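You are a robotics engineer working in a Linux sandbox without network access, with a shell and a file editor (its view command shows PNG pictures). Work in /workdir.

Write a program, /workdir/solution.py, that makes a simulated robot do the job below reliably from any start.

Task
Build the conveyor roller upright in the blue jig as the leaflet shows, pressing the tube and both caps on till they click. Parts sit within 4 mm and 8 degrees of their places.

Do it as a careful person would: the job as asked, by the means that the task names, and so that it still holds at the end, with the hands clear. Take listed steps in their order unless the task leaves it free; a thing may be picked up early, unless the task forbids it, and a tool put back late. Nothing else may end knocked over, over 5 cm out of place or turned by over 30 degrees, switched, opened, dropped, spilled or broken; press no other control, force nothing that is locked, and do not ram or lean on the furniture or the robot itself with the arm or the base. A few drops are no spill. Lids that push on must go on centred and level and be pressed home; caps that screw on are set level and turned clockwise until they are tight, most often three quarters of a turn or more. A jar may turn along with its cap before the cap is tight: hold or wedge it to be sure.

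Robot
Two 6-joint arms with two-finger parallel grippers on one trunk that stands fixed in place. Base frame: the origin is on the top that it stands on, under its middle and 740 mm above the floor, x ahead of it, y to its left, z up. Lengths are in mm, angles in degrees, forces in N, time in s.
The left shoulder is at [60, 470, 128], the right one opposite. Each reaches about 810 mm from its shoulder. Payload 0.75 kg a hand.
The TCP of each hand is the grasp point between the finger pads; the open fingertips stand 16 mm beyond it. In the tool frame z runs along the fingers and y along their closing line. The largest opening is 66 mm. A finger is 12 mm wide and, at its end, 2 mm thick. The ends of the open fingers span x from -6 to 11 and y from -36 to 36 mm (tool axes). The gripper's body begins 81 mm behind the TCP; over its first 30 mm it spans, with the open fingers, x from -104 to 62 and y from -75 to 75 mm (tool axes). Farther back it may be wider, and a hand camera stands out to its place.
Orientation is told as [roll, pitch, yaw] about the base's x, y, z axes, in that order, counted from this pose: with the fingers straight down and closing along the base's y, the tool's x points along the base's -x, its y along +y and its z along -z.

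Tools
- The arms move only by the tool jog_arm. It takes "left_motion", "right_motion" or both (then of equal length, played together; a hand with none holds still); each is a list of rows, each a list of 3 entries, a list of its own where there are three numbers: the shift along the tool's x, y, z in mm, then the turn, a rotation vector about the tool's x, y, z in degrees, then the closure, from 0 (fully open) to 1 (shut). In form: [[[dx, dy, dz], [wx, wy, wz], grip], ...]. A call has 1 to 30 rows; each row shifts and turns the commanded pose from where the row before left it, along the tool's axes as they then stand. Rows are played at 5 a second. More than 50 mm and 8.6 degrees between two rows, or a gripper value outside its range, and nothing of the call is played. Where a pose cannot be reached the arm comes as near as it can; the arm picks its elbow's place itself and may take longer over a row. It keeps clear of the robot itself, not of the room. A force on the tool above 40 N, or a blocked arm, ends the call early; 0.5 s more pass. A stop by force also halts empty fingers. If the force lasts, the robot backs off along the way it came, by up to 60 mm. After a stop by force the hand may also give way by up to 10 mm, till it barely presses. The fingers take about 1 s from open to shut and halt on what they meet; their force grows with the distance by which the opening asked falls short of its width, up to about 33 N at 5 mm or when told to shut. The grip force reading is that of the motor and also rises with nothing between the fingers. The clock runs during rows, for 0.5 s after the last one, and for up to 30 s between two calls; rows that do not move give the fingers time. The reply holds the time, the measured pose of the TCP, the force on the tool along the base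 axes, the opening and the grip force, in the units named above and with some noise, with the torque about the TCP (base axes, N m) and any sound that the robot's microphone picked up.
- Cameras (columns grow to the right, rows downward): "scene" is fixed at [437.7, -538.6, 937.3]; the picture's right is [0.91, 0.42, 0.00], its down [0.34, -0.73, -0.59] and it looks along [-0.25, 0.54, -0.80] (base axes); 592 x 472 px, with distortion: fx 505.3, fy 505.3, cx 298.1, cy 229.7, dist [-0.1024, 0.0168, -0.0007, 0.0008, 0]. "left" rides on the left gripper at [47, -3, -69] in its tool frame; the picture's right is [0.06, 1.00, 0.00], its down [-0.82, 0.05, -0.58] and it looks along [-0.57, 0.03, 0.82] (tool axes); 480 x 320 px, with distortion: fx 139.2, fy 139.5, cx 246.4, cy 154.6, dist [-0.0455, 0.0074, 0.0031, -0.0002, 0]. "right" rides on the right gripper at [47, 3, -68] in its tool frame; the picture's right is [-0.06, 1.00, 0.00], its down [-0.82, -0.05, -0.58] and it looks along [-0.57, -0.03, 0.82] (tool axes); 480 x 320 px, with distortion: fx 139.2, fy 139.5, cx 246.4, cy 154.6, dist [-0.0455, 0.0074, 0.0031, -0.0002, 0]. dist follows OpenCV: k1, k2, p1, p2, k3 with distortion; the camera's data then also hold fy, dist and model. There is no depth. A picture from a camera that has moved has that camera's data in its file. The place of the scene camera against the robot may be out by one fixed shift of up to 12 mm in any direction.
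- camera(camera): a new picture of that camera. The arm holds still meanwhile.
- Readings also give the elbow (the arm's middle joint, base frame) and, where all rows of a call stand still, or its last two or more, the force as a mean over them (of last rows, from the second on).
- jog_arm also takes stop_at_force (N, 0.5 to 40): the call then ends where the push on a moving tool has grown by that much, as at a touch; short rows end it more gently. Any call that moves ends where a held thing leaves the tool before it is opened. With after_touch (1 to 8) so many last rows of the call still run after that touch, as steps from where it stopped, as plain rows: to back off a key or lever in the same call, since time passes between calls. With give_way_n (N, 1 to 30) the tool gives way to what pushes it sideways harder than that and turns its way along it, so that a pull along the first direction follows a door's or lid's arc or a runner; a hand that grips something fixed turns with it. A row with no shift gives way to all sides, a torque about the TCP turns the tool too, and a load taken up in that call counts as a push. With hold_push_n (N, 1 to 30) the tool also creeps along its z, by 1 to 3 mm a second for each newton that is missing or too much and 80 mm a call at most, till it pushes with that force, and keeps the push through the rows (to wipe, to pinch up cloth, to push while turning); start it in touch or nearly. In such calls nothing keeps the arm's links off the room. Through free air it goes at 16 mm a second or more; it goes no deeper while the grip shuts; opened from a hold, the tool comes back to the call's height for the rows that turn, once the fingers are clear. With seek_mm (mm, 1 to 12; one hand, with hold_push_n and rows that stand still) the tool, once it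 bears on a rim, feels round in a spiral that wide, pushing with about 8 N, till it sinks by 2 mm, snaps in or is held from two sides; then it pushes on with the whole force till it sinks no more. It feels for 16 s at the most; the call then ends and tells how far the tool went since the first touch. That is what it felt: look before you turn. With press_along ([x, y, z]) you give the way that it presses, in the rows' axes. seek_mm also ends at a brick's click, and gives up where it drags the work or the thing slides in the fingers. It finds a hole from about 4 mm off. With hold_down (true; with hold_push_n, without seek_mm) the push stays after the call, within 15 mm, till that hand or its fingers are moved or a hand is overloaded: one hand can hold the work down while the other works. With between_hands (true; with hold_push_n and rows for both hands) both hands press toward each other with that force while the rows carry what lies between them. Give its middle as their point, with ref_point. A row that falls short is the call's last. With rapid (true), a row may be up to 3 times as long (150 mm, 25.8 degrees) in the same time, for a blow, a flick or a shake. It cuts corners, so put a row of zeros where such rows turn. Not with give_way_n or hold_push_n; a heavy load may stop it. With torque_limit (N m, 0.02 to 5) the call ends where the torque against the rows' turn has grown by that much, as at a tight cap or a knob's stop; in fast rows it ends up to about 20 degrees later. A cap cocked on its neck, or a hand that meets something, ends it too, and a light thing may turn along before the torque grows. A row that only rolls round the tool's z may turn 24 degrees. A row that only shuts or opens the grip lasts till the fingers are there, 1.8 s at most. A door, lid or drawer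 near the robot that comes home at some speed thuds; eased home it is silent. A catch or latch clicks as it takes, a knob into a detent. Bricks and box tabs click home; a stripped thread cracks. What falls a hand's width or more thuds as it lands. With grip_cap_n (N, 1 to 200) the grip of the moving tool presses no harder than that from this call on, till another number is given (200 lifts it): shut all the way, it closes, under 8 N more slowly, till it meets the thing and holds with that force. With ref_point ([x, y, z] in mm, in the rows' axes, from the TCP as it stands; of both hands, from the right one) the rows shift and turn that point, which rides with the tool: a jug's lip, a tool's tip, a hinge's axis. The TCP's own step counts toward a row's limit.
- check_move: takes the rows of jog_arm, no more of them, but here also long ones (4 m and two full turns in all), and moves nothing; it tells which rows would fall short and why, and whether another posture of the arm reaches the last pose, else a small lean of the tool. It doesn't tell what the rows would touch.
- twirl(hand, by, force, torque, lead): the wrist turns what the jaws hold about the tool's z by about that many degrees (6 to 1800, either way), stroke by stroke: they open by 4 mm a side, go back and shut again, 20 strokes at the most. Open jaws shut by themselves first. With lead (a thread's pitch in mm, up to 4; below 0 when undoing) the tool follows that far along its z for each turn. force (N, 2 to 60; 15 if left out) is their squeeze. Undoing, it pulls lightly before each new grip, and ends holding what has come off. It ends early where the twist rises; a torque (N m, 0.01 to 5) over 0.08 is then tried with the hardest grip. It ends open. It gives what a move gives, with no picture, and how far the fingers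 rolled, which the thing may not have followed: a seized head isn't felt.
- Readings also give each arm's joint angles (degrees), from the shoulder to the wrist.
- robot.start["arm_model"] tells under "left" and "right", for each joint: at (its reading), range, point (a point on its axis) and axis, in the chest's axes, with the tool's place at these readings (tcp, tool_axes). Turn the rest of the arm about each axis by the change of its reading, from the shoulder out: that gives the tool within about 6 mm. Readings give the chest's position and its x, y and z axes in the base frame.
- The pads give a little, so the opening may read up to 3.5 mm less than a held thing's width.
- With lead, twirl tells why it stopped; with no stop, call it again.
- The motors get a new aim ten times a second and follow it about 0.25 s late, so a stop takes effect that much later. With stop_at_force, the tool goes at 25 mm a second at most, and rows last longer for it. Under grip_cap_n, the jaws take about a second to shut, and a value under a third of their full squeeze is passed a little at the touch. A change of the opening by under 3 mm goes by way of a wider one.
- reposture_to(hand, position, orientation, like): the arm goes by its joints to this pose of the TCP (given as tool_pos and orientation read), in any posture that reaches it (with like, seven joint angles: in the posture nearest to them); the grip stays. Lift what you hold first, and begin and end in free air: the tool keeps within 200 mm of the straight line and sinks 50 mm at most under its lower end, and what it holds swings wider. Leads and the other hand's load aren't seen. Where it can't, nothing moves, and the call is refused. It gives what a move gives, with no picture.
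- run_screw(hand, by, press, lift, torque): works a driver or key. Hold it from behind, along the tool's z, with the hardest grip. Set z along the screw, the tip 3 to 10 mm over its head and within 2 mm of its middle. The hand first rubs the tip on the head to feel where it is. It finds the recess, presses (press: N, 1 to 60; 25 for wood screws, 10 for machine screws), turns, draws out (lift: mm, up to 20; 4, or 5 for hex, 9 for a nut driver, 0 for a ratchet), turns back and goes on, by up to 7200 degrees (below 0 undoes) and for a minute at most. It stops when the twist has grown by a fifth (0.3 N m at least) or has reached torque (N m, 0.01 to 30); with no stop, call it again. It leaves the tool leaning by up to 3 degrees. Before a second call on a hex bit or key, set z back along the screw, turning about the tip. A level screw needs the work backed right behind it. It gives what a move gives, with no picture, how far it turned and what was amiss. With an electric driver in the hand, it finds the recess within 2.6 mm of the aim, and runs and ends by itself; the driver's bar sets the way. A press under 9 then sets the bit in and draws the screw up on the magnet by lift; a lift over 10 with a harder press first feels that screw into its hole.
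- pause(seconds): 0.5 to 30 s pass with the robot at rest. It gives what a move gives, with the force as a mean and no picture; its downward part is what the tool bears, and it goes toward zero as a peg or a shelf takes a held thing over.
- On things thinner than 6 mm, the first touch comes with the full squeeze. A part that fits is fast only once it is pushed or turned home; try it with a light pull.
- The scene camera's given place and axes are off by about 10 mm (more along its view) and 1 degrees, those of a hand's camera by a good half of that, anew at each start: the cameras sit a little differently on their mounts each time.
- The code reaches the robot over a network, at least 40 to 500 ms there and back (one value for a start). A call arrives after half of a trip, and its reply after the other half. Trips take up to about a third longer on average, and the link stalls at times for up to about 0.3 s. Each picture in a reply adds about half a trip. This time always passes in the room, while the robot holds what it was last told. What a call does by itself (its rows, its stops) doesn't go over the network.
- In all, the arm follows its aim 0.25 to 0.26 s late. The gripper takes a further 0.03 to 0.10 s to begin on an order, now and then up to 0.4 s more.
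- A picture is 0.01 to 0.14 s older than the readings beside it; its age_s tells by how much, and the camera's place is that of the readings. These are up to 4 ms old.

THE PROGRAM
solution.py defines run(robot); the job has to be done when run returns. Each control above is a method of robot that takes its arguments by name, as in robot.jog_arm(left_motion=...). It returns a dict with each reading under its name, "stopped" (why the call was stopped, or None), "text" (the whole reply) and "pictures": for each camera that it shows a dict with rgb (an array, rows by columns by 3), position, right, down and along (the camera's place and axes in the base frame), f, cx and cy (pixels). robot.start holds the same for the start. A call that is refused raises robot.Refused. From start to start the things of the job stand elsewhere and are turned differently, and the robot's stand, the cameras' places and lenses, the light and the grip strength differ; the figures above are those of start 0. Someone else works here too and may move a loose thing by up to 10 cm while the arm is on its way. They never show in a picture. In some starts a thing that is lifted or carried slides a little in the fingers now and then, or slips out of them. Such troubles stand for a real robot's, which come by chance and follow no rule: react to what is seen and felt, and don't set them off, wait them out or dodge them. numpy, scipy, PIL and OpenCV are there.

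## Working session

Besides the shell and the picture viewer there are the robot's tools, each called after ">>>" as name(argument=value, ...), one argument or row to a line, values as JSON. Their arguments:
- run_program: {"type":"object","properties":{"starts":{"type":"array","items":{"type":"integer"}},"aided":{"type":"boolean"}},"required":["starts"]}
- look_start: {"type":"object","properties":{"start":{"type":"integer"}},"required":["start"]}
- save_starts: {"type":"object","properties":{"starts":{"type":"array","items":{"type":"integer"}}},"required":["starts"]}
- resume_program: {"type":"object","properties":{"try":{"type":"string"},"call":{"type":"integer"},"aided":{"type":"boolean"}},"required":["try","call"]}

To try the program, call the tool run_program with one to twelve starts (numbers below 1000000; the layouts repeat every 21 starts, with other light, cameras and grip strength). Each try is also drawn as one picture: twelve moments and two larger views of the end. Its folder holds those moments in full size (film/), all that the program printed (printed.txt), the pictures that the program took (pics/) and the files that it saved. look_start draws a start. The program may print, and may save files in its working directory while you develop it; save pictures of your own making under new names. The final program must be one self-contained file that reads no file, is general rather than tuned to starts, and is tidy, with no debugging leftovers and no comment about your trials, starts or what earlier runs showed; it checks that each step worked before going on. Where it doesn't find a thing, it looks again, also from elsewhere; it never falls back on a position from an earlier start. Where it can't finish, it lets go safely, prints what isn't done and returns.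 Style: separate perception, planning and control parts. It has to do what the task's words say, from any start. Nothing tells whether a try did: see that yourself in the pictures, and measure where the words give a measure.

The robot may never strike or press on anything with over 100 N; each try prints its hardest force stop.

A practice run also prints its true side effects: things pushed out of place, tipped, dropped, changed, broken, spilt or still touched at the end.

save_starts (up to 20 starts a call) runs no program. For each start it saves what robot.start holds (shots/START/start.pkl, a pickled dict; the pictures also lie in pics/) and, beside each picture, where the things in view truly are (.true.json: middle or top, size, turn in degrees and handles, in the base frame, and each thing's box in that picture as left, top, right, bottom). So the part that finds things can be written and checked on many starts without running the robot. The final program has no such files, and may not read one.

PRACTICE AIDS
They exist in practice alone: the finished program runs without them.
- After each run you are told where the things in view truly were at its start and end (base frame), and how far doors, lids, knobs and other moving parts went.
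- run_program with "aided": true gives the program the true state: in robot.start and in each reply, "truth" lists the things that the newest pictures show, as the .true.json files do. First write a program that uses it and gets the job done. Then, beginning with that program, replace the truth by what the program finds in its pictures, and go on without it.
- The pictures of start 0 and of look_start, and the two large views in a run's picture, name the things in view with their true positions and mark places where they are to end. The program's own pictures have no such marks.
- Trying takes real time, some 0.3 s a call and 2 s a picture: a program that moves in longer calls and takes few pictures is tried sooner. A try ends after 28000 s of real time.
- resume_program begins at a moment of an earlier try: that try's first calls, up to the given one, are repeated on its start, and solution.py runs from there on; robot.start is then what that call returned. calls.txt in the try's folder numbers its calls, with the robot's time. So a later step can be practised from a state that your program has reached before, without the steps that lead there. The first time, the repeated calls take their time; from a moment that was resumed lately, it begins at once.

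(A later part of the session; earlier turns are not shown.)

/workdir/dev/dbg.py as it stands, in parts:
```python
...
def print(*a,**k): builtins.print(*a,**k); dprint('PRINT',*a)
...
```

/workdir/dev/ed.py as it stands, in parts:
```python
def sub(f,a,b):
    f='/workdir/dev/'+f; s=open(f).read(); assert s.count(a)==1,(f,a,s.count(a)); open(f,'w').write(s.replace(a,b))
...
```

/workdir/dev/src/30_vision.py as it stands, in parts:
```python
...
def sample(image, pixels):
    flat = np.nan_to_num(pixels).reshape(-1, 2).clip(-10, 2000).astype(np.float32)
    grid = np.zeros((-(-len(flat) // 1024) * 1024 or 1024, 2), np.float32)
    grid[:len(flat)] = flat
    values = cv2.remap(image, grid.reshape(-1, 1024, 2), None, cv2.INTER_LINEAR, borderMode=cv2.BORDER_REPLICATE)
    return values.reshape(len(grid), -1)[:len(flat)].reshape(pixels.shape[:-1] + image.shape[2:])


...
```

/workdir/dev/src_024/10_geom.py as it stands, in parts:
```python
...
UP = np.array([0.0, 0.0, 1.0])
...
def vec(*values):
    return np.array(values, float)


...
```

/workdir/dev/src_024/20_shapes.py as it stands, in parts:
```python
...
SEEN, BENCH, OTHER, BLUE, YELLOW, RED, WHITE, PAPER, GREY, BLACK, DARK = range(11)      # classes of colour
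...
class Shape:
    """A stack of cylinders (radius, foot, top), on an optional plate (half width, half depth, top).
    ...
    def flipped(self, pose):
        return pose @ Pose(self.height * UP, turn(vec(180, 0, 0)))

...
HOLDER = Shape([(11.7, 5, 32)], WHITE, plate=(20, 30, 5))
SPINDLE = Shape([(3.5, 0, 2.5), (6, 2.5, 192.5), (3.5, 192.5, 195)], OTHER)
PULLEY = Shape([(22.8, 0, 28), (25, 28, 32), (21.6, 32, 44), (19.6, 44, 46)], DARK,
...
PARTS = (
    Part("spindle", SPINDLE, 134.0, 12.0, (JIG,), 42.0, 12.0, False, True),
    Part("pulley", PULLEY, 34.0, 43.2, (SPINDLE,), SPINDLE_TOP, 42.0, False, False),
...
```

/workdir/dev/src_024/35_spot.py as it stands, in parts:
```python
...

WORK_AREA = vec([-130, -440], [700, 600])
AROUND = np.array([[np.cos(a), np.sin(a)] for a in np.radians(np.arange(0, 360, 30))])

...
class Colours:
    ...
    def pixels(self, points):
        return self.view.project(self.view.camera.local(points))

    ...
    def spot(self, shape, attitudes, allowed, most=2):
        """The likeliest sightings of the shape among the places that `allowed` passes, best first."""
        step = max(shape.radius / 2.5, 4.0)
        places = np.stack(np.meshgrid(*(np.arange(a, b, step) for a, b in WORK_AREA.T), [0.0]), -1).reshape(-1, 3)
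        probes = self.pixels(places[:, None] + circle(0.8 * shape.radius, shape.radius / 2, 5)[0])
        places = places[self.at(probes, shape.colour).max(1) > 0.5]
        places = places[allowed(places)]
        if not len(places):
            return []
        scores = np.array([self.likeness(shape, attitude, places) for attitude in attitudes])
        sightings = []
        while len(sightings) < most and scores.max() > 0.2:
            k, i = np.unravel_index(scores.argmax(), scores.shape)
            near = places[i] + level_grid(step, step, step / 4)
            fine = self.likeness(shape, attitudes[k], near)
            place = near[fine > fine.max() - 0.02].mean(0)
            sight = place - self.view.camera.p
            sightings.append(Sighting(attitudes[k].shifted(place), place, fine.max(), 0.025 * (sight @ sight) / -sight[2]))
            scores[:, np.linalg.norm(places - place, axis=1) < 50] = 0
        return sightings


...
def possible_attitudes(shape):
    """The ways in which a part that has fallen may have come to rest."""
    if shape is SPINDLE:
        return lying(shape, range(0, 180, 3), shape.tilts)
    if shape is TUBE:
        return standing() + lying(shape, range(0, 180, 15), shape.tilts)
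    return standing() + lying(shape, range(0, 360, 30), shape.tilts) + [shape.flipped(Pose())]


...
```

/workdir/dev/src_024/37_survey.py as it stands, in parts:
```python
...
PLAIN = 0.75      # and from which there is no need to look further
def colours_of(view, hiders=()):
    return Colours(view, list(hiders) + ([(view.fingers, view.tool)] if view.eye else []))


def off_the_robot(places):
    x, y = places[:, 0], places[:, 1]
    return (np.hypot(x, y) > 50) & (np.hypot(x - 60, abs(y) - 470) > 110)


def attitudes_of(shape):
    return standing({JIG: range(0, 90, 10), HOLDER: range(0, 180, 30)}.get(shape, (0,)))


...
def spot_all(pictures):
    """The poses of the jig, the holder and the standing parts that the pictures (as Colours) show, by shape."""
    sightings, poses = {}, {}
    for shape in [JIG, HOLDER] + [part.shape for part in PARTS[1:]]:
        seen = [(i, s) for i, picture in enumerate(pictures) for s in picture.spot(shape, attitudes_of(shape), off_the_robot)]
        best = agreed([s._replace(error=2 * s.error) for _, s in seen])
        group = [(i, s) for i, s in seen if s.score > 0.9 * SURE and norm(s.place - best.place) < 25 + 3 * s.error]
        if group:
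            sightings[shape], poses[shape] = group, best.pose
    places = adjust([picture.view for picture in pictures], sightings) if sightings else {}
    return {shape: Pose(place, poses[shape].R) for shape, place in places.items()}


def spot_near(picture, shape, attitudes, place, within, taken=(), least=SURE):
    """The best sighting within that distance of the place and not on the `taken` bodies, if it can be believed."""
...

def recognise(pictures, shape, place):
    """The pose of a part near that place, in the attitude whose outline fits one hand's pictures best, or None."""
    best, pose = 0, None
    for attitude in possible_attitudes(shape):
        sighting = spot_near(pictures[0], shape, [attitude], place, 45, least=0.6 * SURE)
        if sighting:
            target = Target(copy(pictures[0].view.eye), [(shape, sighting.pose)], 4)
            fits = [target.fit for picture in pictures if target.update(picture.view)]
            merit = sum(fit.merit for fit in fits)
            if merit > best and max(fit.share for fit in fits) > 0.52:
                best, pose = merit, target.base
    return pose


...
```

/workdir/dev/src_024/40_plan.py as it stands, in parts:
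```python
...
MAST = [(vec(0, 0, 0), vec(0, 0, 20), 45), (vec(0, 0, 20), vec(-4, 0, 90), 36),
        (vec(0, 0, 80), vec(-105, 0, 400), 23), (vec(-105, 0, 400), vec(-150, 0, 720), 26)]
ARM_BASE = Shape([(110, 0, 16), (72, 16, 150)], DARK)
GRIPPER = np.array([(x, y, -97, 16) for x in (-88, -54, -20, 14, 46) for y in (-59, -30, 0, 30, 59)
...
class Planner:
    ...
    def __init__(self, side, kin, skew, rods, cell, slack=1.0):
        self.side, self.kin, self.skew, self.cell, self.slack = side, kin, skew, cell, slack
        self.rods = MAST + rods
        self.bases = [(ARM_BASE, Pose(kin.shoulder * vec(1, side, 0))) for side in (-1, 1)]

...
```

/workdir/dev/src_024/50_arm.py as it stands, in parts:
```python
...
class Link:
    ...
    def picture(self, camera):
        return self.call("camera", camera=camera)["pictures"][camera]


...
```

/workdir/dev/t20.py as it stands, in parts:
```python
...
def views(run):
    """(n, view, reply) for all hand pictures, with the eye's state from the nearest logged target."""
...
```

```bash
cd /workdir/dev; python - <<'EOF'
from ed import *
sub('src/20_shapes.py','SPINDLE = Shape([(3.5, 0, 2.5), (6, 2.5, 192.5), (3.5, 192.5, 195)], OTHER)','SPINDLE = Shape([(3.5, 0, 2.5), (5.8, 2.5, 17), (6, 17, 192.5), (3.5, 192.5, 195)], OTHER)      # threaded at its foot')
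sub('src/20_shapes.py','42.0, 12.0, False, True),','42.0, 12.0, False, False),')
sub('src/35_spot.py','WORK_AREA = vec([-130, -440], [700, 600])\n','WITHIN_REACH = vec([-130, -520], [760, 1000])\nWORK_AREA = vec([-130, -440], [700, 600])      # beyond it stand the things of other jobs\n')
sub('src/35_spot.py','for a, b in WORK_AREA.T)','for a, b in WITHIN_REACH.T)')
sub('src/37_survey.py','''    return (np.hypot(x, y) > 50) & (np.hypot(x - 60, abs(y) - 470) > 110)
''','''    return (np.hypot(x, y) > 50) & (np.hypot(np.maximum(x - 60, 0), abs(y) - 470) > 110)


def in_work_area(places):
    return off_the_robot(places) & ((places[:, :2] > WORK_AREA[0]) & (places[:, :2] < WORK_AREA[1])).all(1)
''')
sub('src/37_survey.py','attitudes_of(shape), off_the_robot)]','attitudes_of(shape), in_work_area)]')
sub('src/37_survey.py','''    best, pose = 0, None
    for attitude''','''    if shape is SPINDLE:
        return recognise_spindle(pictures, place)
    best, pose = 0, None
    for attitude''')
sub('src/37_survey.py','''def recognise(pictures''','''def thread_contrast(picture, pose):
    """How plainly a lying spindle shows the dark band of its thread, between tip and shaft, near the foot of that pose."""
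    along, across = np.meshgrid(np.arange(-30.0, 56), np.arange(-3.0, 4))
    points = pose.p + along[..., None] * pose.axis + across[..., None] * np.cross(UP, pose.axis)
    light = sample(picture.view.tones, picture.pixels(points)).mean(-1).max(0)
    return max(min(light[k:k + 3].max(), light[k + 19:k + 25].mean()) - light[k + 6:k + 15].mean() for k in range(60))


def recognise_spindle(pictures, place):
    """The pose of the spindle that lies near that place, its foot at the threaded end, or None."""
    sightings = [(picture, spot_near(picture, SPINDLE, possible_attitudes(SPINDLE), place, 45, least=PLAIN)) for picture in pictures]
    ends = [(thread_contrast(picture, pose), pose) for picture, sighting in sightings if sighting
            for pose in (sighting.pose, SPINDLE.flipped(sighting.pose))]
    return max(ends, key=lambda end: end[0])[1] if ends else None


def recognise(pictures''')
sub('src/40_plan.py','''        self.rods = MAST + rods
''','''        self.rods = MAST + BASE_BOXES + rods
''')
sub('src/40_plan.py','''ARM_BASE = Shape''','''BASE_BOXES = [(vec(-120, y, 30), vec(0, y, 30), 55) for y in (-470, 470)]
ARM_BASE = Shape''')
EOF
cat > /tmp/a.py <<'EOF'
import sys; sys.path.insert(0,'/workdir/dev')
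from t20 import *
for run,ns in (('024_start3',(17,18,19)),('024_start1',(17,18,41,42,43)),('024_start4',(17,18,19)),('023_start1',(17,18,19)),('023_start3',(17,18,19)),('024_start12',(17,18,19))):
  for n,view,r in views(run):
    if n not in ns: continue
    T=[t for t in r['truth'] if 'spindle' in t['name'] and 'steel' in t['name']]
    c=vec(*T[0]['centre']) if run!='024_start12' else vec(375,126,0)
    pic=colours_of(view); s=spot_near(pic,SPINDLE,possible_attitudes(SPINDLE),c,45)
    if s: print(run,n,'%.2f'%s.score,s.place-c,s.pose.axis,'%.0f %.0f'%(thread_contrast(pic,s.pose),thread_contrast(pic,SPINDLE.flipped(s.pose))))
EOF
python /tmp/a.py; python t19.py 021_start2 021_start6 021_start7 021_start8 021_start11 021_start12 | grep spindle | cut -c1-150
```

```text
024_start3 17 0.87 [ 1.67  5.33 -6.  ] [0.41 0.91 0.  ] 5 32
024_start3 18 0.84 [ 1.5  3.5 -6. ] [0.36 0.93 0.  ] 4 2
024_start3 19 0.82 [ 2.   2.4 -6. ] [0.41 0.91 0.  ] 14 4
024_start1 17 0.96 [-7.25 -4.25 -6.  ] [-0.97  0.26  0.  ] 60 7
024_start1 18 0.90 [ 5.  -8.4 -6. ] [-0.97  0.26  0.  ] 29 10
024_start1 41 0.96 [ -5.   -14.33  -6.  ] [0. 1. 0.] 5 67
024_start1 42 0.92 [ -4.12 -15.88  -6.  ] [0. 1. 0.] 4 59
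024_start1 43 0.90 [ -6.  -26.5  -6. ] [0. 1. 0.] 2 100
024_start4 17 0.86 [-1.5 -2.5 -6. ] [-0.97  0.26  0.  ] 50 14
024_start4 18 0.79 [ 3.  -2.5 -6. ] [-0.97  0.26  0.  ] 51 21
024_start4 19 0.90 [13.   -2.33 -6.  ] [-0.97  0.26  0.  ] 33 16
023_start1 17 0.86 [-9.33 -5.   -6.  ] [-0.99  0.16  0.  ] 44 8
023_start1 18 0.86 [ 1.   -8.33 -6.  ] [-0.98  0.21  0.  ] 34 16
023_start1 19 0.88 [ 10.  -12.4  -6. ] [-0.98  0.21  0.  ] 19 29
023_start3 17 0.91 [-0.33  1.   -6.  ] [0.41 0.91 0.  ] 8 24
023_start3 18 0.90 [ 0.5  2.5 -6. ] [0.41 0.91 0.  ] 12 10
023_start3 19 0.91 [ 2.  3. -6.] [0.41 0.91 0.  ] 20 2
024_start12 19 0.50 [-10.   -12.38   0.  ] [0.67 0.74 0.  ] 1 1
021_start2 11 spindle True [  4.36  -1.05 150.28] -> [  1.64  -0.12 149.64] [48, 18, 21, 16, 13] 0.8s
021_start2 12 spindle True [  1.3   -0.14 149.71] -> [  1.83  -0.06 151.22] [43, 20, 21, 13, 9] 0.7s
021_start2 13 spindle True [  0.97  -0.13 151.27] -> [  1.4   -0.12 151.32] [43, 18, 19, 21, 4] 0.8s
021_start6 11 spindle True [  1.47  -0.1  150.59] -> [ -2.06  -0.8  150.64] [43, 21, 15, 19, 13] 0.7s
021_start6 12 spindle True [ -2.55  -0.72 150.68] -> [ -2.71  -0.6  150.74] [35, 21, 20, 22, 12] 0.6s
021_start6 13 spindle True [ -3.61  -0.64 150.8 ] -> [ -2.49  -0.49 151.02] [33, 15, 18, 15, 10] 0.6s
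021_start6 15 spindle True [ -3.53  -0.45 151.11] -> [  4.38  -0.26 151.27] [33, 13, 18, 21, 14] 0.6s
021_start7 11 spindle True [  3.99   0.03 148.59] -> [  1.52  -0.59 148.19] [41, 17, 19, 16, 16, 15] 0.9s
021_start7 12 spindle True [  1.31  -0.66 148.16] -> [  1.55  -0.57 148.74] [40, 17, 16, 19, 12, 7] 0.9s
021_start7 13 spindle True [ -0.21  -0.53 148.56] -> [  0.61  -0.55 148.88] [41, 11, 19, 15, 15, 8] 0.8s
021_start8 11 spindle True [ 14.48  -0.79 148.54] -> [ 14.5   -0.17 148.47] [53, 27, 21, 31, 22] 0.8s
021_start8 12 spindle True [ 10.54  -0.83 148.68] -> [ 15.17  -0.33 148.6 ] [46, 36, 31, 30, 25, 19] 0.8s
021_start8 13 spindle True [ 11.11  -0.68 148.37] -> [ 14.7   -0.28 148.21] [51, 28, 27, 16, 27, 11] 0.8s
021_start8 15 spindle True [ 10.93  -0.69 148.43] -> [ 19.65   1.   147.78] [47, 27, 26, 28, 25, 17] 1.0s
021_start11 11 spindle True [  3.45   1.23 149.59] -> [  1.71   0.47 151.19] [36, 9, -1, 14, 10] 0.7s
021_start11 12 spindle True [  1.54   0.67 151.26] -> [  3.84   0.41 151.65] [41, 17, 16, 18, 15] 0.7s
021_start11 13 spindle True [  3.93   0.37 151.69] -> [  3.83   0.59 151.62] [42, 18, 14, 20, 16] 0.7s
021_start12 11 spindle True [  6.09   1.8  149.23] -> [  2.38   0.62 148.77] [35, 19, 14, 19, 13] 0.8s
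021_start12 12 spindle True [  1.35   0.62 148.73] -> [  1.93   0.17 149.52] [40, 13, 24, 22, 15, 10] 0.8s
021_start12 13 spindle True [  1.33   0.17 149.55] -> [  2.03   0.18 149.58] [43, 23, 23, 18, 21] 0.7s
```

```bash
cd /workdir/dev; wc -l src/*; cat mk.sh; ls; ls ../runs | tail -20
```

```text
   190 src/10_geom.py
   227 src/20_shapes.py
   193 src/30_vision.py
   164 src/33_track.py
   161 src/35_spot.py
   131 src/37_survey.py
   299 src/40_plan.py
   161 src/50_arm.py
   237 src/60_hand.py
   382 src/70_job.py
  2145 total
#!/bin/sh
cd /workdir/dev; cat src/*.py "$@" > ../solution.py; python -m pyflakes ../solution.py 2>/dev/null; python -c "compile(open('../solution.py').read(),'s','exec')"; wc -l ../solution.py
base.py
d_all.py
d_five.py
d_sp.py
data.py
dbg.py
dims.py
drop.py
e1.py
e2.py
e3.py
e4.py
e5.py
ed.py
fstat.py
kin.py
layouts.pkl
mk.sh
mont.py
off.py
rp.py
src
src_012
src_013
src_021
src_024
src_old
t1.py
t10.py
t11.py
t12.py
t13.py
t14.py
t15.py
t16.py
t17.py
t18.py
t19.py
t2.py
t20.py
t21.py
t22.py
t23.py
t24.py
t25.py
t26.py
t27.py
t3.py
t4.py
t5.py
t6.py
t7.py
t8.py
t9.py
vis0.py
018_start2
019_start2
020_start9
021_start11
021_start12
021_start2
021_start6
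021_start7
021_start8
022_start10
022_start12
022_start3
022_start4
023_start1
023_start10
023_start3
024_start1
024_start12
024_start3
024_start4
```

```bash
cd /workdir/dev; cat src/10_geom.py src/20_shapes.py src/30_vision.py
```

```text
from collections import namedtuple
from copy import copy
from itertools import islice

import cv2
import numpy as np
from scipy.linalg import block_diag
from scipy.optimize import least_squares
from scipy.spatial.transform import Rotation

# ---------------------------------------------------------------------------------------------
# Geometry (mm and degrees throughout)
# ---------------------------------------------------------------------------------------------

UP = np.array([0.0, 0.0, 1.0])
FINGERS_DOWN = np.diag([-1.0, 1.0, -1.0])


def vec(*values):
    return np.array(values, float)


def norm(v):
    return float(np.linalg.norm(v))


def unit(v):
    return v / np.linalg.norm(v, axis=-1, keepdims=True)


def turn(rotvec):
    """Rotation matrix of a rotation vector."""
    angle = norm(rotvec)
    if angle < 1e-12:
        return np.eye(3)
    x, y, z = np.asarray(rotvec, float) / angle
    k = np.array([[0, -z, y], [z, 0, -x], [-y, x, 0]])
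    angle = np.radians(angle)
    return np.eye(3) + np.sin(angle) * k + (1 - np.cos(angle)) * k @ k


def rotvec(matrix):
    return Rotation.from_matrix(matrix).as_rotvec(degrees=True)


def angle_between(a, b):
    return float(np.degrees(np.arctan2(norm(np.cross(a, b)), np.dot(a, b))))


def swing(a, b):
    """The least rotation that takes direction a to direction b."""
    axis = np.cross(a, b)
    return turn(axis / max(norm(axis), 1e-12) * angle_between(a, b))


def wrap(degrees):
    return (degrees + 180.0) % 360.0 - 180.0


def grid_of(*axes):
    """All the points of a grid about the origin; each axis is given as (half range, step)."""
    values = [np.arange(-int(half / step), int(half / step) + 1) * step for half, step in axes]
    return np.stack(np.meshgrid(*values), -1).reshape(-1, len(axes)).astype(float)


def level_grid(half_x, half_y, step):
    return grid_of((half_x, step), (half_y, step), (0, 1))


class Pose:
    """A rigid placement: position p and axes R (as columns)."""

    def __init__(self, p=(0, 0, 0), R=None):
        self.p = np.array(p, float)
        self.R = np.eye(3) if R is None else R

    def __matmul__(self, other):
        return Pose(self.p + self.R @ other.p, self.R @ other.R)

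    def inverse(self):
        return Pose(-self.R.T @ self.p, self.R.T)

    def apply(self, points):
        return np.asarray(points, float) @ self.R.T + self.p

    def local(self, points):
        return (np.asarray(points, float) - self.p) @ self.R

    def shifted(self, shift):
        return Pose(self.p + shift, self.R)

    def turned(self, by, about):
        R = turn(by)
        return Pose(about + R @ (self.p - about), R @ self.R)

    def toward(self, other, share):
        return Pose(self.p + share * (other.p - self.p), self.R @ turn(share * rotvec(self.R.T @ other.R)))

    @property
    def axis(self):
        return self.R[..., 2]

    @property
    def stands(self):
        return self.axis[2] > 0.9

    @property
    def lies(self):
        return abs(self.axis[2]) <= 0.9


def swivel(yaw, pitch):
    """Rotation about y by `pitch`, then about z by `yaw`; takes arrays too."""
    yaw, pitch = np.radians(np.broadcast_arrays(yaw, pitch))
    cy, sy, cp, sp = np.cos(yaw), np.sin(yaw), np.cos(pitch), np.sin(pitch)
    return np.stack([cy * cp, -sy, cy * sp, sy * cp, cy, sy * sp, -sp, 0 * sp, cp], -1).reshape(yaw.shape + (3, 3))


def azimuth(v):
    return np.degrees(np.arctan2(v[..., 1], v[..., 0]))


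def hand_axes(yaw, lean):
    """Tool axes: fingers down, their tips swung by `lean` away from the camera's side, then turned by `yaw`."""
    return swivel(yaw, -np.asarray(lean)) @ FINGERS_DOWN


def pose_of(stance):
    """The tool pose(s) of stance(s): x, y, z, yaw and lean of a hand that closes along a level line."""
    return Pose(stance[..., :3], hand_axes(stance[..., 3], stance[..., 4]))


def stance_of(pose):
    yaw = azimuth(pose.R[:, 1]) - 90
    return np.r_[pose.p, yaw, np.degrees(np.arctan2(pose.axis @ swivel(yaw, 0)[:, 0], -pose.axis[2]))]


class Kinematics:
    """Closed-form model of one arm, elbow up and wrist not flipped; takes arrays of poses too."""

    LOW = vec(-170, -100, 20, -170, 8, -170)
    HIGH = vec(170, 68, 174, 170, 124, 170)
    WORTH = vec(1, 1, 0.4, 1, 1, 1)      # the last degrees of a straightening elbow give little reach

    def __init__(self, model, chest):
        points = np.array(model["point"], float)
        self.shoulder = points[1] + chest
        self.upper = norm(points[3] - points[1])
        self.fore = norm(points[5] - points[3])
        self.hand = norm(np.array(model["tcp"]) - points[5])
        self.crank = model["at"][3] - angle_between(points[3] - points[1], points[5] - points[3])

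    def links(self, q):
        """Elbow, wrist and tool pose at joint angles q."""
        q = np.moveaxis(q, -1, 0)
        elbow = self.shoulder + swivel(q[0], q[1] + self.crank)[..., 2] * self.upper
        forearm = swivel(q[0], q[1] + q[2])
        wrist = elbow + forearm[..., 2] * self.fore
        R = forearm @ swivel(q[3], q[4]) @ swivel(q[5], 0)
        return elbow, wrist, Pose(wrist + R[..., 2] * self.hand, R)

    def forward(self, q):
        return self.links(q)[2]

    def joints(self, pose):
        d = pose.p - pose.axis * self.hand - self.shoulder
        cosine = ((d * d).sum(-1) - self.upper ** 2 - self.fore ** 2) / (2 * self.upper * self.fore)
        bend = np.arccos(np.clip(cosine, -1, 1))
        raised = np.arctan2(np.hypot(d[..., 0], d[..., 1]), d[..., 2]) - np.arctan2(
            self.fore * np.sin(bend), self.upper + self.fore * np.cos(bend))
        raised, bend = np.degrees([raised, bend])
        m = np.swapaxes(swivel(azimuth(d), raised + bend), -1, -2) @ pose.R
        wrist = np.degrees([np.arctan2(m[..., 1, 2], m[..., 0, 2]), np.arccos(np.clip(m[..., 2, 2], -1, 1)),
                            np.arctan2(m[..., 2, 1], -m[..., 2, 0])])
        return np.stack([azimuth(d), raised - self.crank, bend + self.crank, *wrist], -1)

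    def margin(self, q):
        """Degrees left to the nearest joint limit; negative where a pose is out of reach."""
        return np.minimum((q - self.LOW) * self.WORTH, self.HIGH - q).min(-1)

    def polar(self, stance):
        """A stance as distance and bearing from the shoulder, height, yaw against that bearing, and lean."""
        d = stance[..., :2] - self.shoulder[:2]
        return np.stack([np.linalg.norm(d, axis=-1), azimuth(d), stance[..., 2],
                         wrap(stance[..., 3] - azimuth(d)), stance[..., 4]], -1)

    def stance(self, polar):
        radius, bearing, z, yaw, lean = np.moveaxis(polar, -1, 0)
        return np.stack([self.shoulder[0] + radius * np.cos(np.radians(bearing)),
                         self.shoulder[1] + radius * np.sin(np.radians(bearing)), z, bearing + yaw, lean], -1)


# ---------------------------------------------------------------------------------------------
# Shapes of the things, each in a frame of its own with z up from its foot
# ---------------------------------------------------------------------------------------------

SEEN, BENCH, OTHER, BLUE, YELLOW, RED, WHITE, PAPER, GREY, BLACK, DARK = range(11)      # classes of colour


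def circle(radius, z, count):
    """Points and tangents."""
    a = np.linspace(0, 2 * np.pi, count, endpoint=False)
    return (np.c_[radius * np.cos(a), radius * np.sin(a), np.full(count, float(z))],
            np.c_[-np.sin(a), np.cos(a), 0 * a])


def line(a, b, count):
    """Points and tangents."""
    a, b = np.asarray(a, float), np.asarray(b, float)
    return a + (b - a) * ((np.arange(count) + 0.5) / count)[:, None], np.tile(unit(b - a), (count, 1))


def joined(pieces):
    return [np.concatenate(column) for column in zip(*pieces)]


def span_inside(points, eye, normals, offsets):
    """The stretch of each sight line (0 at the point, 1 at the eye) where normals . x <= offsets."""
    excess = points @ normals.T - offsets
    slope = (eye - points) @ normals.T
    t = -excess / np.where(abs(slope) < 1e-9, 1e-9, slope)
    return np.where(slope < 0, t, 0).max(1).clip(min=0), np.where(slope >= 0, t, 1).min(1).clip(max=1)


class Shape:
    """A stack of cylinders (radius, foot, top), on an optional plate (half width, half depth, top).

    `top` and `foot` list the rings (radius, colour inside it) that show on its two ends.
    `gate` is the height at which a part that goes on or into it is met, if that isn't its top.
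    `tilts` are the angles from the vertical at which it can lie on its side.
    """

    def __init__(self, cylinders, colour, top=(), foot=(), plate=None, gate=None, tilts=(90,)):
        self.cylinders, self.colour, self.plate, self.tilts = cylinders, colour, plate, tilts
        self.height = max(c[2] for c in cylinders)
        self.gate = gate or self.height
        self.radius = max(c[0] for c in cylinders)
        self.ends = ((self.height, 1, top), (0, -1, foot))
        self.skin = joined(self.patches())
        self.hull = np.vstack([circle(r, z, 12)[0] for r, *levels in cylinders for z in levels]
                              + ([self.corners(0), self.corners(plate[2])] if plate else []))

    def corners(self, z):
        w, d = self.plate[:2]
        return vec([w, d, z], [-w, d, z], [-w, -d, z], [w, -d, z])

    def middle(self, pose):
        return pose.apply(self.height / 2 * UP)

    def bottom(self, pose):
        return pose.apply(self.hull)[:, 2].min()

    def grounded(self, pose):
        return pose.shifted(-self.bottom(pose) * UP)

    def flipped(self, pose):
        return pose @ Pose(self.height * UP, turn(vec(180, 0, 0)))

    def resting(self, R):
        """Its pose when it rests on the bench with those axes, its middle over the origin."""
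        pose = Pose(R=R)
        return pose.shifted(-vec(*self.middle(pose)[:2], self.bottom(pose)))

    def patches(self):
        """Sample points of the surface, with their normals (as long as their area) and colours."""
        for r, foot, top in self.cylinders:
            levels = int(1 + (top - foot) / 25)
            for z in foot + (np.arange(levels) + 0.5) * (top - foot) / levels:
                points = circle(r, z, 8)[0]
                yield points, points * vec(1, 1, 0) * np.pi / 4 * (top - foot) / levels, np.full(8, self.colour)
        for end, way, rings in self.ends[:1 if self.plate else 2]:
            radii = sorted({0} | {c[0] for c in self.cylinders} | {ring[0] for ring in rings})
            for inner, outer in zip(radii, radii[1:]):
                z = way * max(way * z for r, *levels in self.cylinders if r >= outer for z in levels)
                colour = next((colour for r, colour in rings if r >= outer), self.colour)
                normal = way * UP * np.pi * (outer ** 2 - inner ** 2) / 6
                yield circle((inner + 2 * outer) / 3, z, 6)[0], np.tile(normal, (6, 1)), np.full(6, colour)
        if self.plate:
            corners = self.corners(self.plate[2]) * vec(0.8, 0.8, 1)
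            points = np.vstack([line(a, b, 4)[0] for a, b in zip(corners, np.roll(corners, 1, 0))])
            area = 4 * self.plate[0] * self.plate[1] - np.pi * self.radius ** 2
            yield points, np.tile(UP * area / 16, (16, 1)), np.full(16, self.colour)

    def outline(self, eye):
        """Points and tangents of the edges that may show from the eye."""
        radii = [c[0] for c in self.cylinders]
        pieces = [circle(r, z, int(16 + 1.2 * r)) for z, way, rings in self.ends for r, _ in rings
                  if way * (eye[2] - z) > 0 and r not in radii]
        for r, foot, top in self.cylinders:
            for z, way in ((top, 1), (foot, -1)):
                points, tangents = circle(r, z, int(16 + 1.2 * r))
                shows = (points[:, :2] @ eye[:2] > r * r) | (way * (eye[2] - z) > 0)
                pieces.append((points[shows], tangents[shows]))
            reach = np.hypot(eye[0], eye[1])
            if reach > 1.05 * r and top - foot > 6:
                count = int(2 + (top - foot) / 3 * np.sqrt(reach ** 2 - r ** 2) / norm(eye - (top + foot) / 2 * UP))
                for side in (-1, 1):
                    a = np.arctan2(eye[1], eye[0]) + side * np.arccos(r / reach)
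                    x, y = r * np.cos(a), r * np.sin(a)
                    pieces.append(line([x, y, foot], [x, y, top], count))
        if self.plate:
            corners = self.corners(0)
            for a, b in zip(corners, np.roll(corners, 1, 0)):
                middle = (a + b) / 2
                z = 0 if (eye - middle) @ middle > 0 else self.plate[2]
                pieces.append(line(a + z * UP, b + z * UP, int(4 + norm(a - b) / 7)))
        return joined(pieces)

    def hides(self, points, eye, grow=-0.15):
        """Which of the points this shape, grown by that much, hides from the eye."""
        hidden = np.zeros(len(points), bool)
        way = (eye - points)[:, :2]
        for r, foot, top in self.cylinders:
            t0, t1 = span_inside(points, eye, vec([0, 0, 1], [0, 0, -1]), vec(top, -foot) + grow)
            t = np.clip(-(points[:, :2] * way).sum(1) / ((way * way).sum(1) + 1e-9), t0, t1)
            hidden |= (t0 < t1) & (np.linalg.norm(points[:, :2] + t[:, None] * way, axis=1) < r + grow)
        if self.plate:
            t0, t1 = span_inside(points, eye, np.r_[np.eye(3), -np.eye(3)], np.r_[self.plate, self.plate[:2], 0] + grow)
            hidden |= t0 < t1
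        return hidden

    def distance(self, points):
        """How far the points lie outside the shape (negative inside)."""
        aside, z = np.hypot(points[..., 0], points[..., 1]), points[..., 2]
        gaps = [np.stack([aside - r, abs(z - (foot + top) / 2) - (top - foot) / 2], -1) for r, foot, top in self.cylinders]
        gaps = [outside(gap) for gap in gaps]
        if self.plate:
            gaps.append(outside(abs(points) - self.plate))
        return np.min(gaps, 0)


def outside(gaps):
    """Signed distance from a box, given the gaps along its axes."""
    return np.linalg.norm(gaps.clip(min=0), axis=-1) + gaps.max(-1).clip(max=0)


class Leaflet:
    """The leaflet on its stand: a face that leans back along y."""

    HALF_WIDTH, FOOT, TOP, BACK = 210.0, vec(0, -96, 0), vec(0, 50, 264), 96.0
    NORMAL = np.cross(vec(1, 0, 0), unit(TOP - FOOT))

    def on_face(self, across, upward):
        """Points of the face's plane; the face spans -1 to 1 across and 0 to 1 upward."""
        across, upward = (a.ravel()[:, None] for a in np.meshgrid(across, upward))
        return self.FOOT + upward * (self.TOP - self.FOOT) + across * vec(self.HALF_WIDTH, 0, 0)

    def outline(self, eye):
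        corners = self.on_face([-1, 1], [0, 1])[[0, 1, 3, 2]]
        return joined([line(a, b, 24) for a, b in zip(corners, np.roll(corners, 1, 0))])

    def hides(self, points, eye, grow=-0.15):
        normals = np.vstack([self.NORMAL, -self.NORMAL, np.eye(3)[[0, 2]], -np.eye(3)[[0, 2]]])
        plane = self.NORMAL @ self.FOOT
        t0, t1 = span_inside(points, eye, normals, vec(plane, 4 - plane, self.HALF_WIDTH, self.TOP[2], self.HALF_WIDTH, 0) + grow)
        return t0 < t1

    def distance(self, points):
        across = np.maximum.reduce([(points - self.FOOT) @ self.NORMAL, points[..., 2] - self.TOP[2],
                                    points[..., 1] - self.BACK, self.FOOT[1] - points[..., 1]])
        return outside(np.stack([across, abs(points[..., 0]) - self.HALF_WIDTH], -1))


class Fingers:
    """The two finger ends at a given opening, in the tool frame."""

    def __init__(self, opening):
        self.half = opening / 2

    def outline(self, eye):
        near, far = vec(9.06, self.half + 0.58, 16.23), vec(-0.75, self.half + 0.09, 15.15)
        corners = [near + 30 * vec(0.196, 0.453, -1), near, far, far + 50 * vec(-0.36, 0.098, -1)]
        pieces = []
        for mirror in (vec(1, 1, 1), vec(1, -1, 1)):
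            for a, b, count in zip(corners, corners[1:], (14, 5, 14)):
                a, b = (a + 0.07 * (b - a)) * mirror, (b - 0.07 * (b - a)) * mirror
                pieces.append(line(a, b, count))
        return joined(pieces)

    def hides(self, points, eye, grow=-5.0):
        hidden = np.zeros(len(points), bool)
        for s in (-1, 1):
            normals = vec([0, 0, 1], [0, 0, -1], [0, -s, -0.098], [0, s, 0.55], [-1, 0, 0.36], [1, 0, 0.2])
            offsets = vec(16, 70, -self.half - 1.6, self.half + 10.3, 6.2, 12.3) + grow
            t0, t1 = span_inside(points, eye, normals, offsets)
            hidden |= t0 < t1
        return hidden


LEAFLET = Leaflet()
JIG = Shape([(20, 12, 42)], BLUE, top=[(8.2, OTHER), (20, OTHER)], plate=(55, 55, 12))
HOLDER = Shape([(11.7, 5, 32)], WHITE, plate=(20, 30, 5))
SPINDLE = Shape([(3.5, 0, 2.5), (5.8, 2.5, 17), (6, 17, 192.5), (3.5, 192.5, 195)], OTHER)      # threaded at its foot
PULLEY = Shape([(22.8, 0, 28), (25, 28, 32), (21.6, 32, 44), (19.6, 44, 46)], DARK,
               top=[(6.8, DARK), (19.6, GREY)], foot=[(6.8, DARK), (22.8, GREY)], tilts=(84,))
TUBE = Shape([(25, 0, 100)], DARK, top=[(21.9, BLACK)], foot=[(21.9, BLACK)])
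BEARING_CAP = Shape([(21.3, 0, 12), (25, 12, 17), (18, 17, 27.7)], YELLOW, gate=47.0,      # the spindle's end, centred
                    top=[(6.3, OTHER), (8.6, OTHER), (11.7, OTHER), (13.6, OTHER)], foot=[(6.3, OTHER)],
                    tilts=(90, 73, 123))
SPINDLE_CAP = Shape([(10.2, 0, 20)], RED, foot=[(6.2, OTHER)])

MAX_OPENING = 66.0
PADS = vec(3, 0, 9)      # the point between the pads, in the tool frame, that is set on a part's axis
SPINDLE_TOP = 207.0      # above the bench, once it stands in the jig
OVER_STACK = SPINDLE_TOP + 36      # height of a hand whose fingertips are clear of the stack
HOLDER_FLOOR = 6.0       # where the spindle's foot is in its holder

# A part is gripped with the fingertips `tips` above its foot, where it is `width` across. On its way down it has
# to find the `gates` of some shapes, the first of them `entry` above the bench; its foot is home at the height `seat`.
Part = namedtuple("Part", "name shape tips width gates entry seat clicks reversible")
PARTS = (
    Part("spindle", SPINDLE, 134.0, 12.0, (JIG,), 42.0, 12.0, False, False),
    Part("pulley", PULLEY, 34.0, 43.2, (SPINDLE,), SPINDLE_TOP, 42.0, False, False),
    Part("tube", TUBE, 73.0, 50.0, (SPINDLE, PULLEY), SPINDLE_TOP, 74.0, True, True),
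    Part("yellow cap", BEARING_CAP, 19.5, 36.0, (SPINDLE, TUBE), SPINDLE_TOP, 160.0, True, False),
    Part("red cap", SPINDLE_CAP, 7.0, 20.5, (BEARING_CAP,), SPINDLE_TOP, 191.0, True, False),
)

# ---------------------------------------------------------------------------------------------
# Perception: pictures, and fitting shapes to their edges
# ---------------------------------------------------------------------------------------------

def sample(image, pixels):
    flat = np.nan_to_num(pixels).reshape(-1, 2).clip(-10, 2000).astype(np.float32)
    grid = np.zeros((-(-len(flat) // 1024) * 1024 or 1024, 2), np.float32)
    grid[:len(flat)] = flat
    values = cv2.remap(image, grid.reshape(-1, 1024, 2), None, cv2.INTER_LINEAR, borderMode=cv2.BORDER_REPLICATE)
    return values.reshape(len(grid), -1)[:len(flat)].reshape(pixels.shape[:-1] + image.shape[2:])


class View:
    """One picture with its lens and the pose of its `camera`.

    That of a hand also has the hand's `eye`, its pose as read (`reading`) and as believed (`tool`), and its `fingers`.
    """

    def __init__(self, picture):
        self.rgb = picture["rgb"]
        u, _, v = np.linalg.svd(np.c_[picture["right"], picture["down"], picture["along"]])
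        self.camera = Pose(picture["position"], u @ v)
        self.focal = vec(picture["f"], picture.get("fy", picture["f"]))
        self.middle = vec(picture["cx"], picture["cy"])
        self.dist = np.array(picture.get("dist", np.zeros(5)), float)
        self.size = vec(*self.rgb.shape[1::-1])
        self.eye = self.reading = self.tool = self.fingers = None
        tones = np.sqrt(self.rgb.astype(np.float32) + 8) * 20
        self.tones = cv2.GaussianBlur(tones, (0, 0), 0.6)

    def project(self, local):
        """Pixels of points given in the camera's frame; those behind or far aside land off the picture."""
        depth = np.maximum(local[..., 2], 1e-6)
        x, y = local[..., 0] / depth, local[..., 1] / depth
        r2 = x * x + y * y
        k1, k2, p1, p2, k3 = self.dist
        limit = 2.0 * ((self.size / 2 / self.focal) ** 2).sum()
        q = np.minimum(r2, limit)
        scale, skew = 1 + q * (k1 + q * (k2 + q * k3)), r2 < limit
        return np.stack([x * scale + skew * (2 * p1 * x * y + p2 * (r2 + 2 * x * x)),
                         y * scale + skew * (p1 * (r2 + 2 * y * y) + 2 * p2 * x * y)], -1) * self.focal + self.middle

    def rays(self, pixels):
        """Directions of the pixels in the camera's frame."""
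        lens = vec([self.focal[0], 0, self.middle[0]], [0, self.focal[1], self.middle[1]], [0, 0, 1])
        flat = cv2.undistortPoints(pixels[:, None], lens, self.dist)[:, 0]
        return unit(np.c_[flat, np.ones(len(flat))])

    def inside(self, pixels, border=2.0):
        return ((pixels > border) & (pixels < self.size - 1 - border)).all(-1)

    def trace(self, camera, bodies, index):
        """The visible outline of one of the bodies (shape, pose): its points, pixels and pixel normals."""
        shape, pose = bodies[index]
        points, tangents = shape.outline(pose.local(camera.p))
        relative = camera.inverse() @ pose
        pixels = self.project(relative.apply(points))
        along = self.project(relative.apply(points + 0.1 * tangents)) - pixels
        seen = self.inside(pixels)
        for k, (other, place) in enumerate(bodies):
            where, eye = place.local(pose.apply(points)), place.local(camera.p)
            if k == index:
                seen &= ~other.hides(where, eye)
            elif norm(place.local(pose.p)[:2]) < 12 and not isinstance(other, Fingers):
                seen &= ~other.hides(where, eye, 0.3)
            else:
                seen &= ~other.hides(where, eye, 1.2)
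        points, pixels, normals = points[seen], pixels[seen], unit(np.c_[along[:, 1], -along[:, 0]][seen] + 1e-12)
        # A far edge that runs close beside a near one would be taken for it.
        gaps, depth = pixels[:, None] - pixels, np.linalg.norm(relative.apply(points), axis=1)
        beside = (abs(abs((gaps * normals).sum(-1)) - 1.5) < 1.3) & ((gaps * gaps).sum(-1) < 20)
        seen = ~(beside & (depth[:, None] > depth + 40)).any(1)
        return points[seen], pixels[seen], normals[seen]

    def slope(self, pixels, normals, width=1.0):
        """How much the colour changes within that width, across an edge supposed at these pixels."""
        side, half = 1.2 * normals[..., ::-1] * vec(1, -1), width / 2 * normals
        step = sum(sample(self.tones, pixels + k * side + half) - sample(self.tones, pixels + k * side - half) for k in (-1, 0, 1))
        return np.linalg.norm(step, axis=-1) / 3

    def edges(self, pixels, normals, reach):
        """Offset along each normal to the likeliest edge within reach, and its strength."""
        t = np.arange(-reach - 0.5, reach + 0.51, 0.25)
        g = self.slope(pixels[:, None] + t[:, None] * normals[:, None], normals[:, None])
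        g = (g[:, :-2] + 2 * g[:, 1:-1] + g[:, 2:]) / 4
        a, b, c, t = g[:, :-2], g[:, 1:-1], g[:, 2:], t[2:-2]
        score = np.where((b >= a) & (b >= c), np.sqrt(b) * np.exp(-0.5 * (t / reach) ** 2), 0)
        at = np.arange(len(g)), score.argmax(1)
        offset = t[at[1]] + 0.125 * (a[at] - c[at]) / np.minimum(a[at] - 2 * b[at] + c[at], -1e-6)
        return offset, np.where(score[at] > 0, b[at], 0)


class Fit:
    """Fits parameters so that outlines lie on edges.

    `scene(x)` gives (view, camera pose, bodies) for each picture. The first `fitted` bodies are fitted and the
    others only hide things. The parameters are expected near zero, with that covariance. Afterwards `support`
    tells for each body what share of its outline lies on edges.
    """

    FAINT = 4.0      # weakest slope that counts as an edge
    NOISE = 0.6      # px; generous, as neighbouring points err together
    BUDGET = 5000    # candidates in a scan
    RIVALS = 4       # of these, how many are followed up

    def __init__(self, scene, fitted, covariance):
        self.scene, self.fitted, self.covariance = scene, fitted, covariance
        self.prior = np.linalg.inv(covariance)
        self.x = np.zeros(len(covariance))
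        self.support, self.shown = np.zeros(fitted), np.zeros(fitted)

    def traces(self, which):
        traces = [Trace(i, k, view, *view.trace(camera, bodies, k))
                  for i, (view, camera, bodies) in enumerate(self.scene(self.x)) for k in which]
        return [trace for trace in traces if len(trace.points) > 3]

    def flow(self, traces):
        """How the outline points move in the pictures with each parameter."""
        def pixels(x):
            scene = [(camera.inverse(), bodies) for _, camera, bodies in self.scene(x)]
            return np.vstack([t.view.project((scene[t.picture][0] @ scene[t.picture][1][t.body][1]).apply(t.points))
                              for t in traces])

        return (np.array([pixels(self.x + 0.01 * e) for e in np.eye(len(self.x))]) - pixels(self.x)) / 0.01

    def scan(self, body, strong):
        """Tries all the likely changes that move the body most. Returns the few with most edges under its outline."""
        traces = self.traces([body])
        if not traces:
            return [self.x]
        flow, root = self.flow(traces), np.linalg.cholesky(self.covariance)
        across = (flow * np.vstack([t.normals for t in traces])).sum(-1) / np.sqrt(flow.shape[1])
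        ways, sizes, _ = np.linalg.svd(root.T @ across, full_matrices=False)
        ways, sizes, step = root @ ways[:, :3], sizes[:3], 0.7
        while np.prod(2 * (3.5 * sizes / step).astype(int) + 1) > self.BUDGET:
            step *= 1.1
        grid = grid_of(*((3.5, step / size) for size in sizes))
        changes = grid @ ways.T
        x, first = self.x + changes, 0
        score = -(x @ self.prior * x).sum(1)
        for t in traces:
            moved = t.pixels + np.tensordot(changes, flow[:, first:first + len(t.points)], 1)
            score += np.sqrt(t.view.slope(moved, t.normals, max(step, 1)).clip(max=strong) / strong).sum(1)
            first += len(t.points)
        peaks = []
        while len(peaks) < self.RIVALS and np.isfinite(score.max()):
            best = score.argmax()
            peaks.append(x[best])
            score[np.linalg.norm((grid - grid[best]) * sizes, axis=1) < 2 + step] = -np.inf
        return peaks

    def refine(self, x, bodies, reaches):
        self.x = x
        for reach in reaches:
            traces = self.traces(range(bodies))
            if not traces:
                break
            offset, strength = np.hstack([t.view.edges(t.pixels, t.normals, reach) for t in traces])
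            jacobian = (self.flow(traces) * np.vstack([t.normals for t in traces])).sum(-1).T
            trust = (strength > self.FAINT) * np.minimum(strength / (3 * self.FAINT), 1) / self.NOISE ** 2
            step = np.zeros(len(self.x))
            for width in (reach, 0.6 * reach, 0.35 * reach, 0.3 * reach, 0.3 * reach):
                weight = trust / (1 + ((offset - jacobian @ step) / width) ** 2) ** 2
                information = jacobian.T @ (weight[:, None] * jacobian) + self.prior
                step = np.linalg.solve(information, jacobian.T @ (weight * offset) - self.prior @ self.x)
            self.x, self.covariance = self.x + step, np.linalg.inv(information)
            good = (strength > self.FAINT) & (abs(offset - jacobian @ step) < 0.7)
            owner = np.concatenate([[t.body] * len(t.points) for t in traces])
            self.shown = np.bincount(owner, minlength=self.fitted)
            self.support = np.bincount(owner, good, self.fitted) / np.maximum(self.shown, 1)
        return self

    @property
    def share(self):
        return self.support @ self.shown / max(self.shown.sum(), 12)

    @property
    def merit(self):
        return (self.support - 0.4) @ self.shown - self.x @ self.prior @ self.x

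    def solve(self, strong=25.0):
        """Finds the bodies one after the other, each narrowing the search for the next. Returns the best fit."""
        fits = [self]
        for body in range(self.fitted):
            rivals = [copy(fit).refine(x, body + 1, (2.5, 1.75)) for fit in fits for x in fit.scan(body, strong)]
            rivals.sort(key=lambda fit: -fit.merit)
            fits = rivals[:1] + [fit for fit in rivals if abs(fit.x - rivals[0].x).max() > 1.5
                                 and fit.merit > rivals[0].merit - 20][:1]
        return fits[0].refine(fits[0].x, self.fitted, (1.5, 1.25))


Trace = namedtuple("Trace", "picture body view points pixels normals")
```

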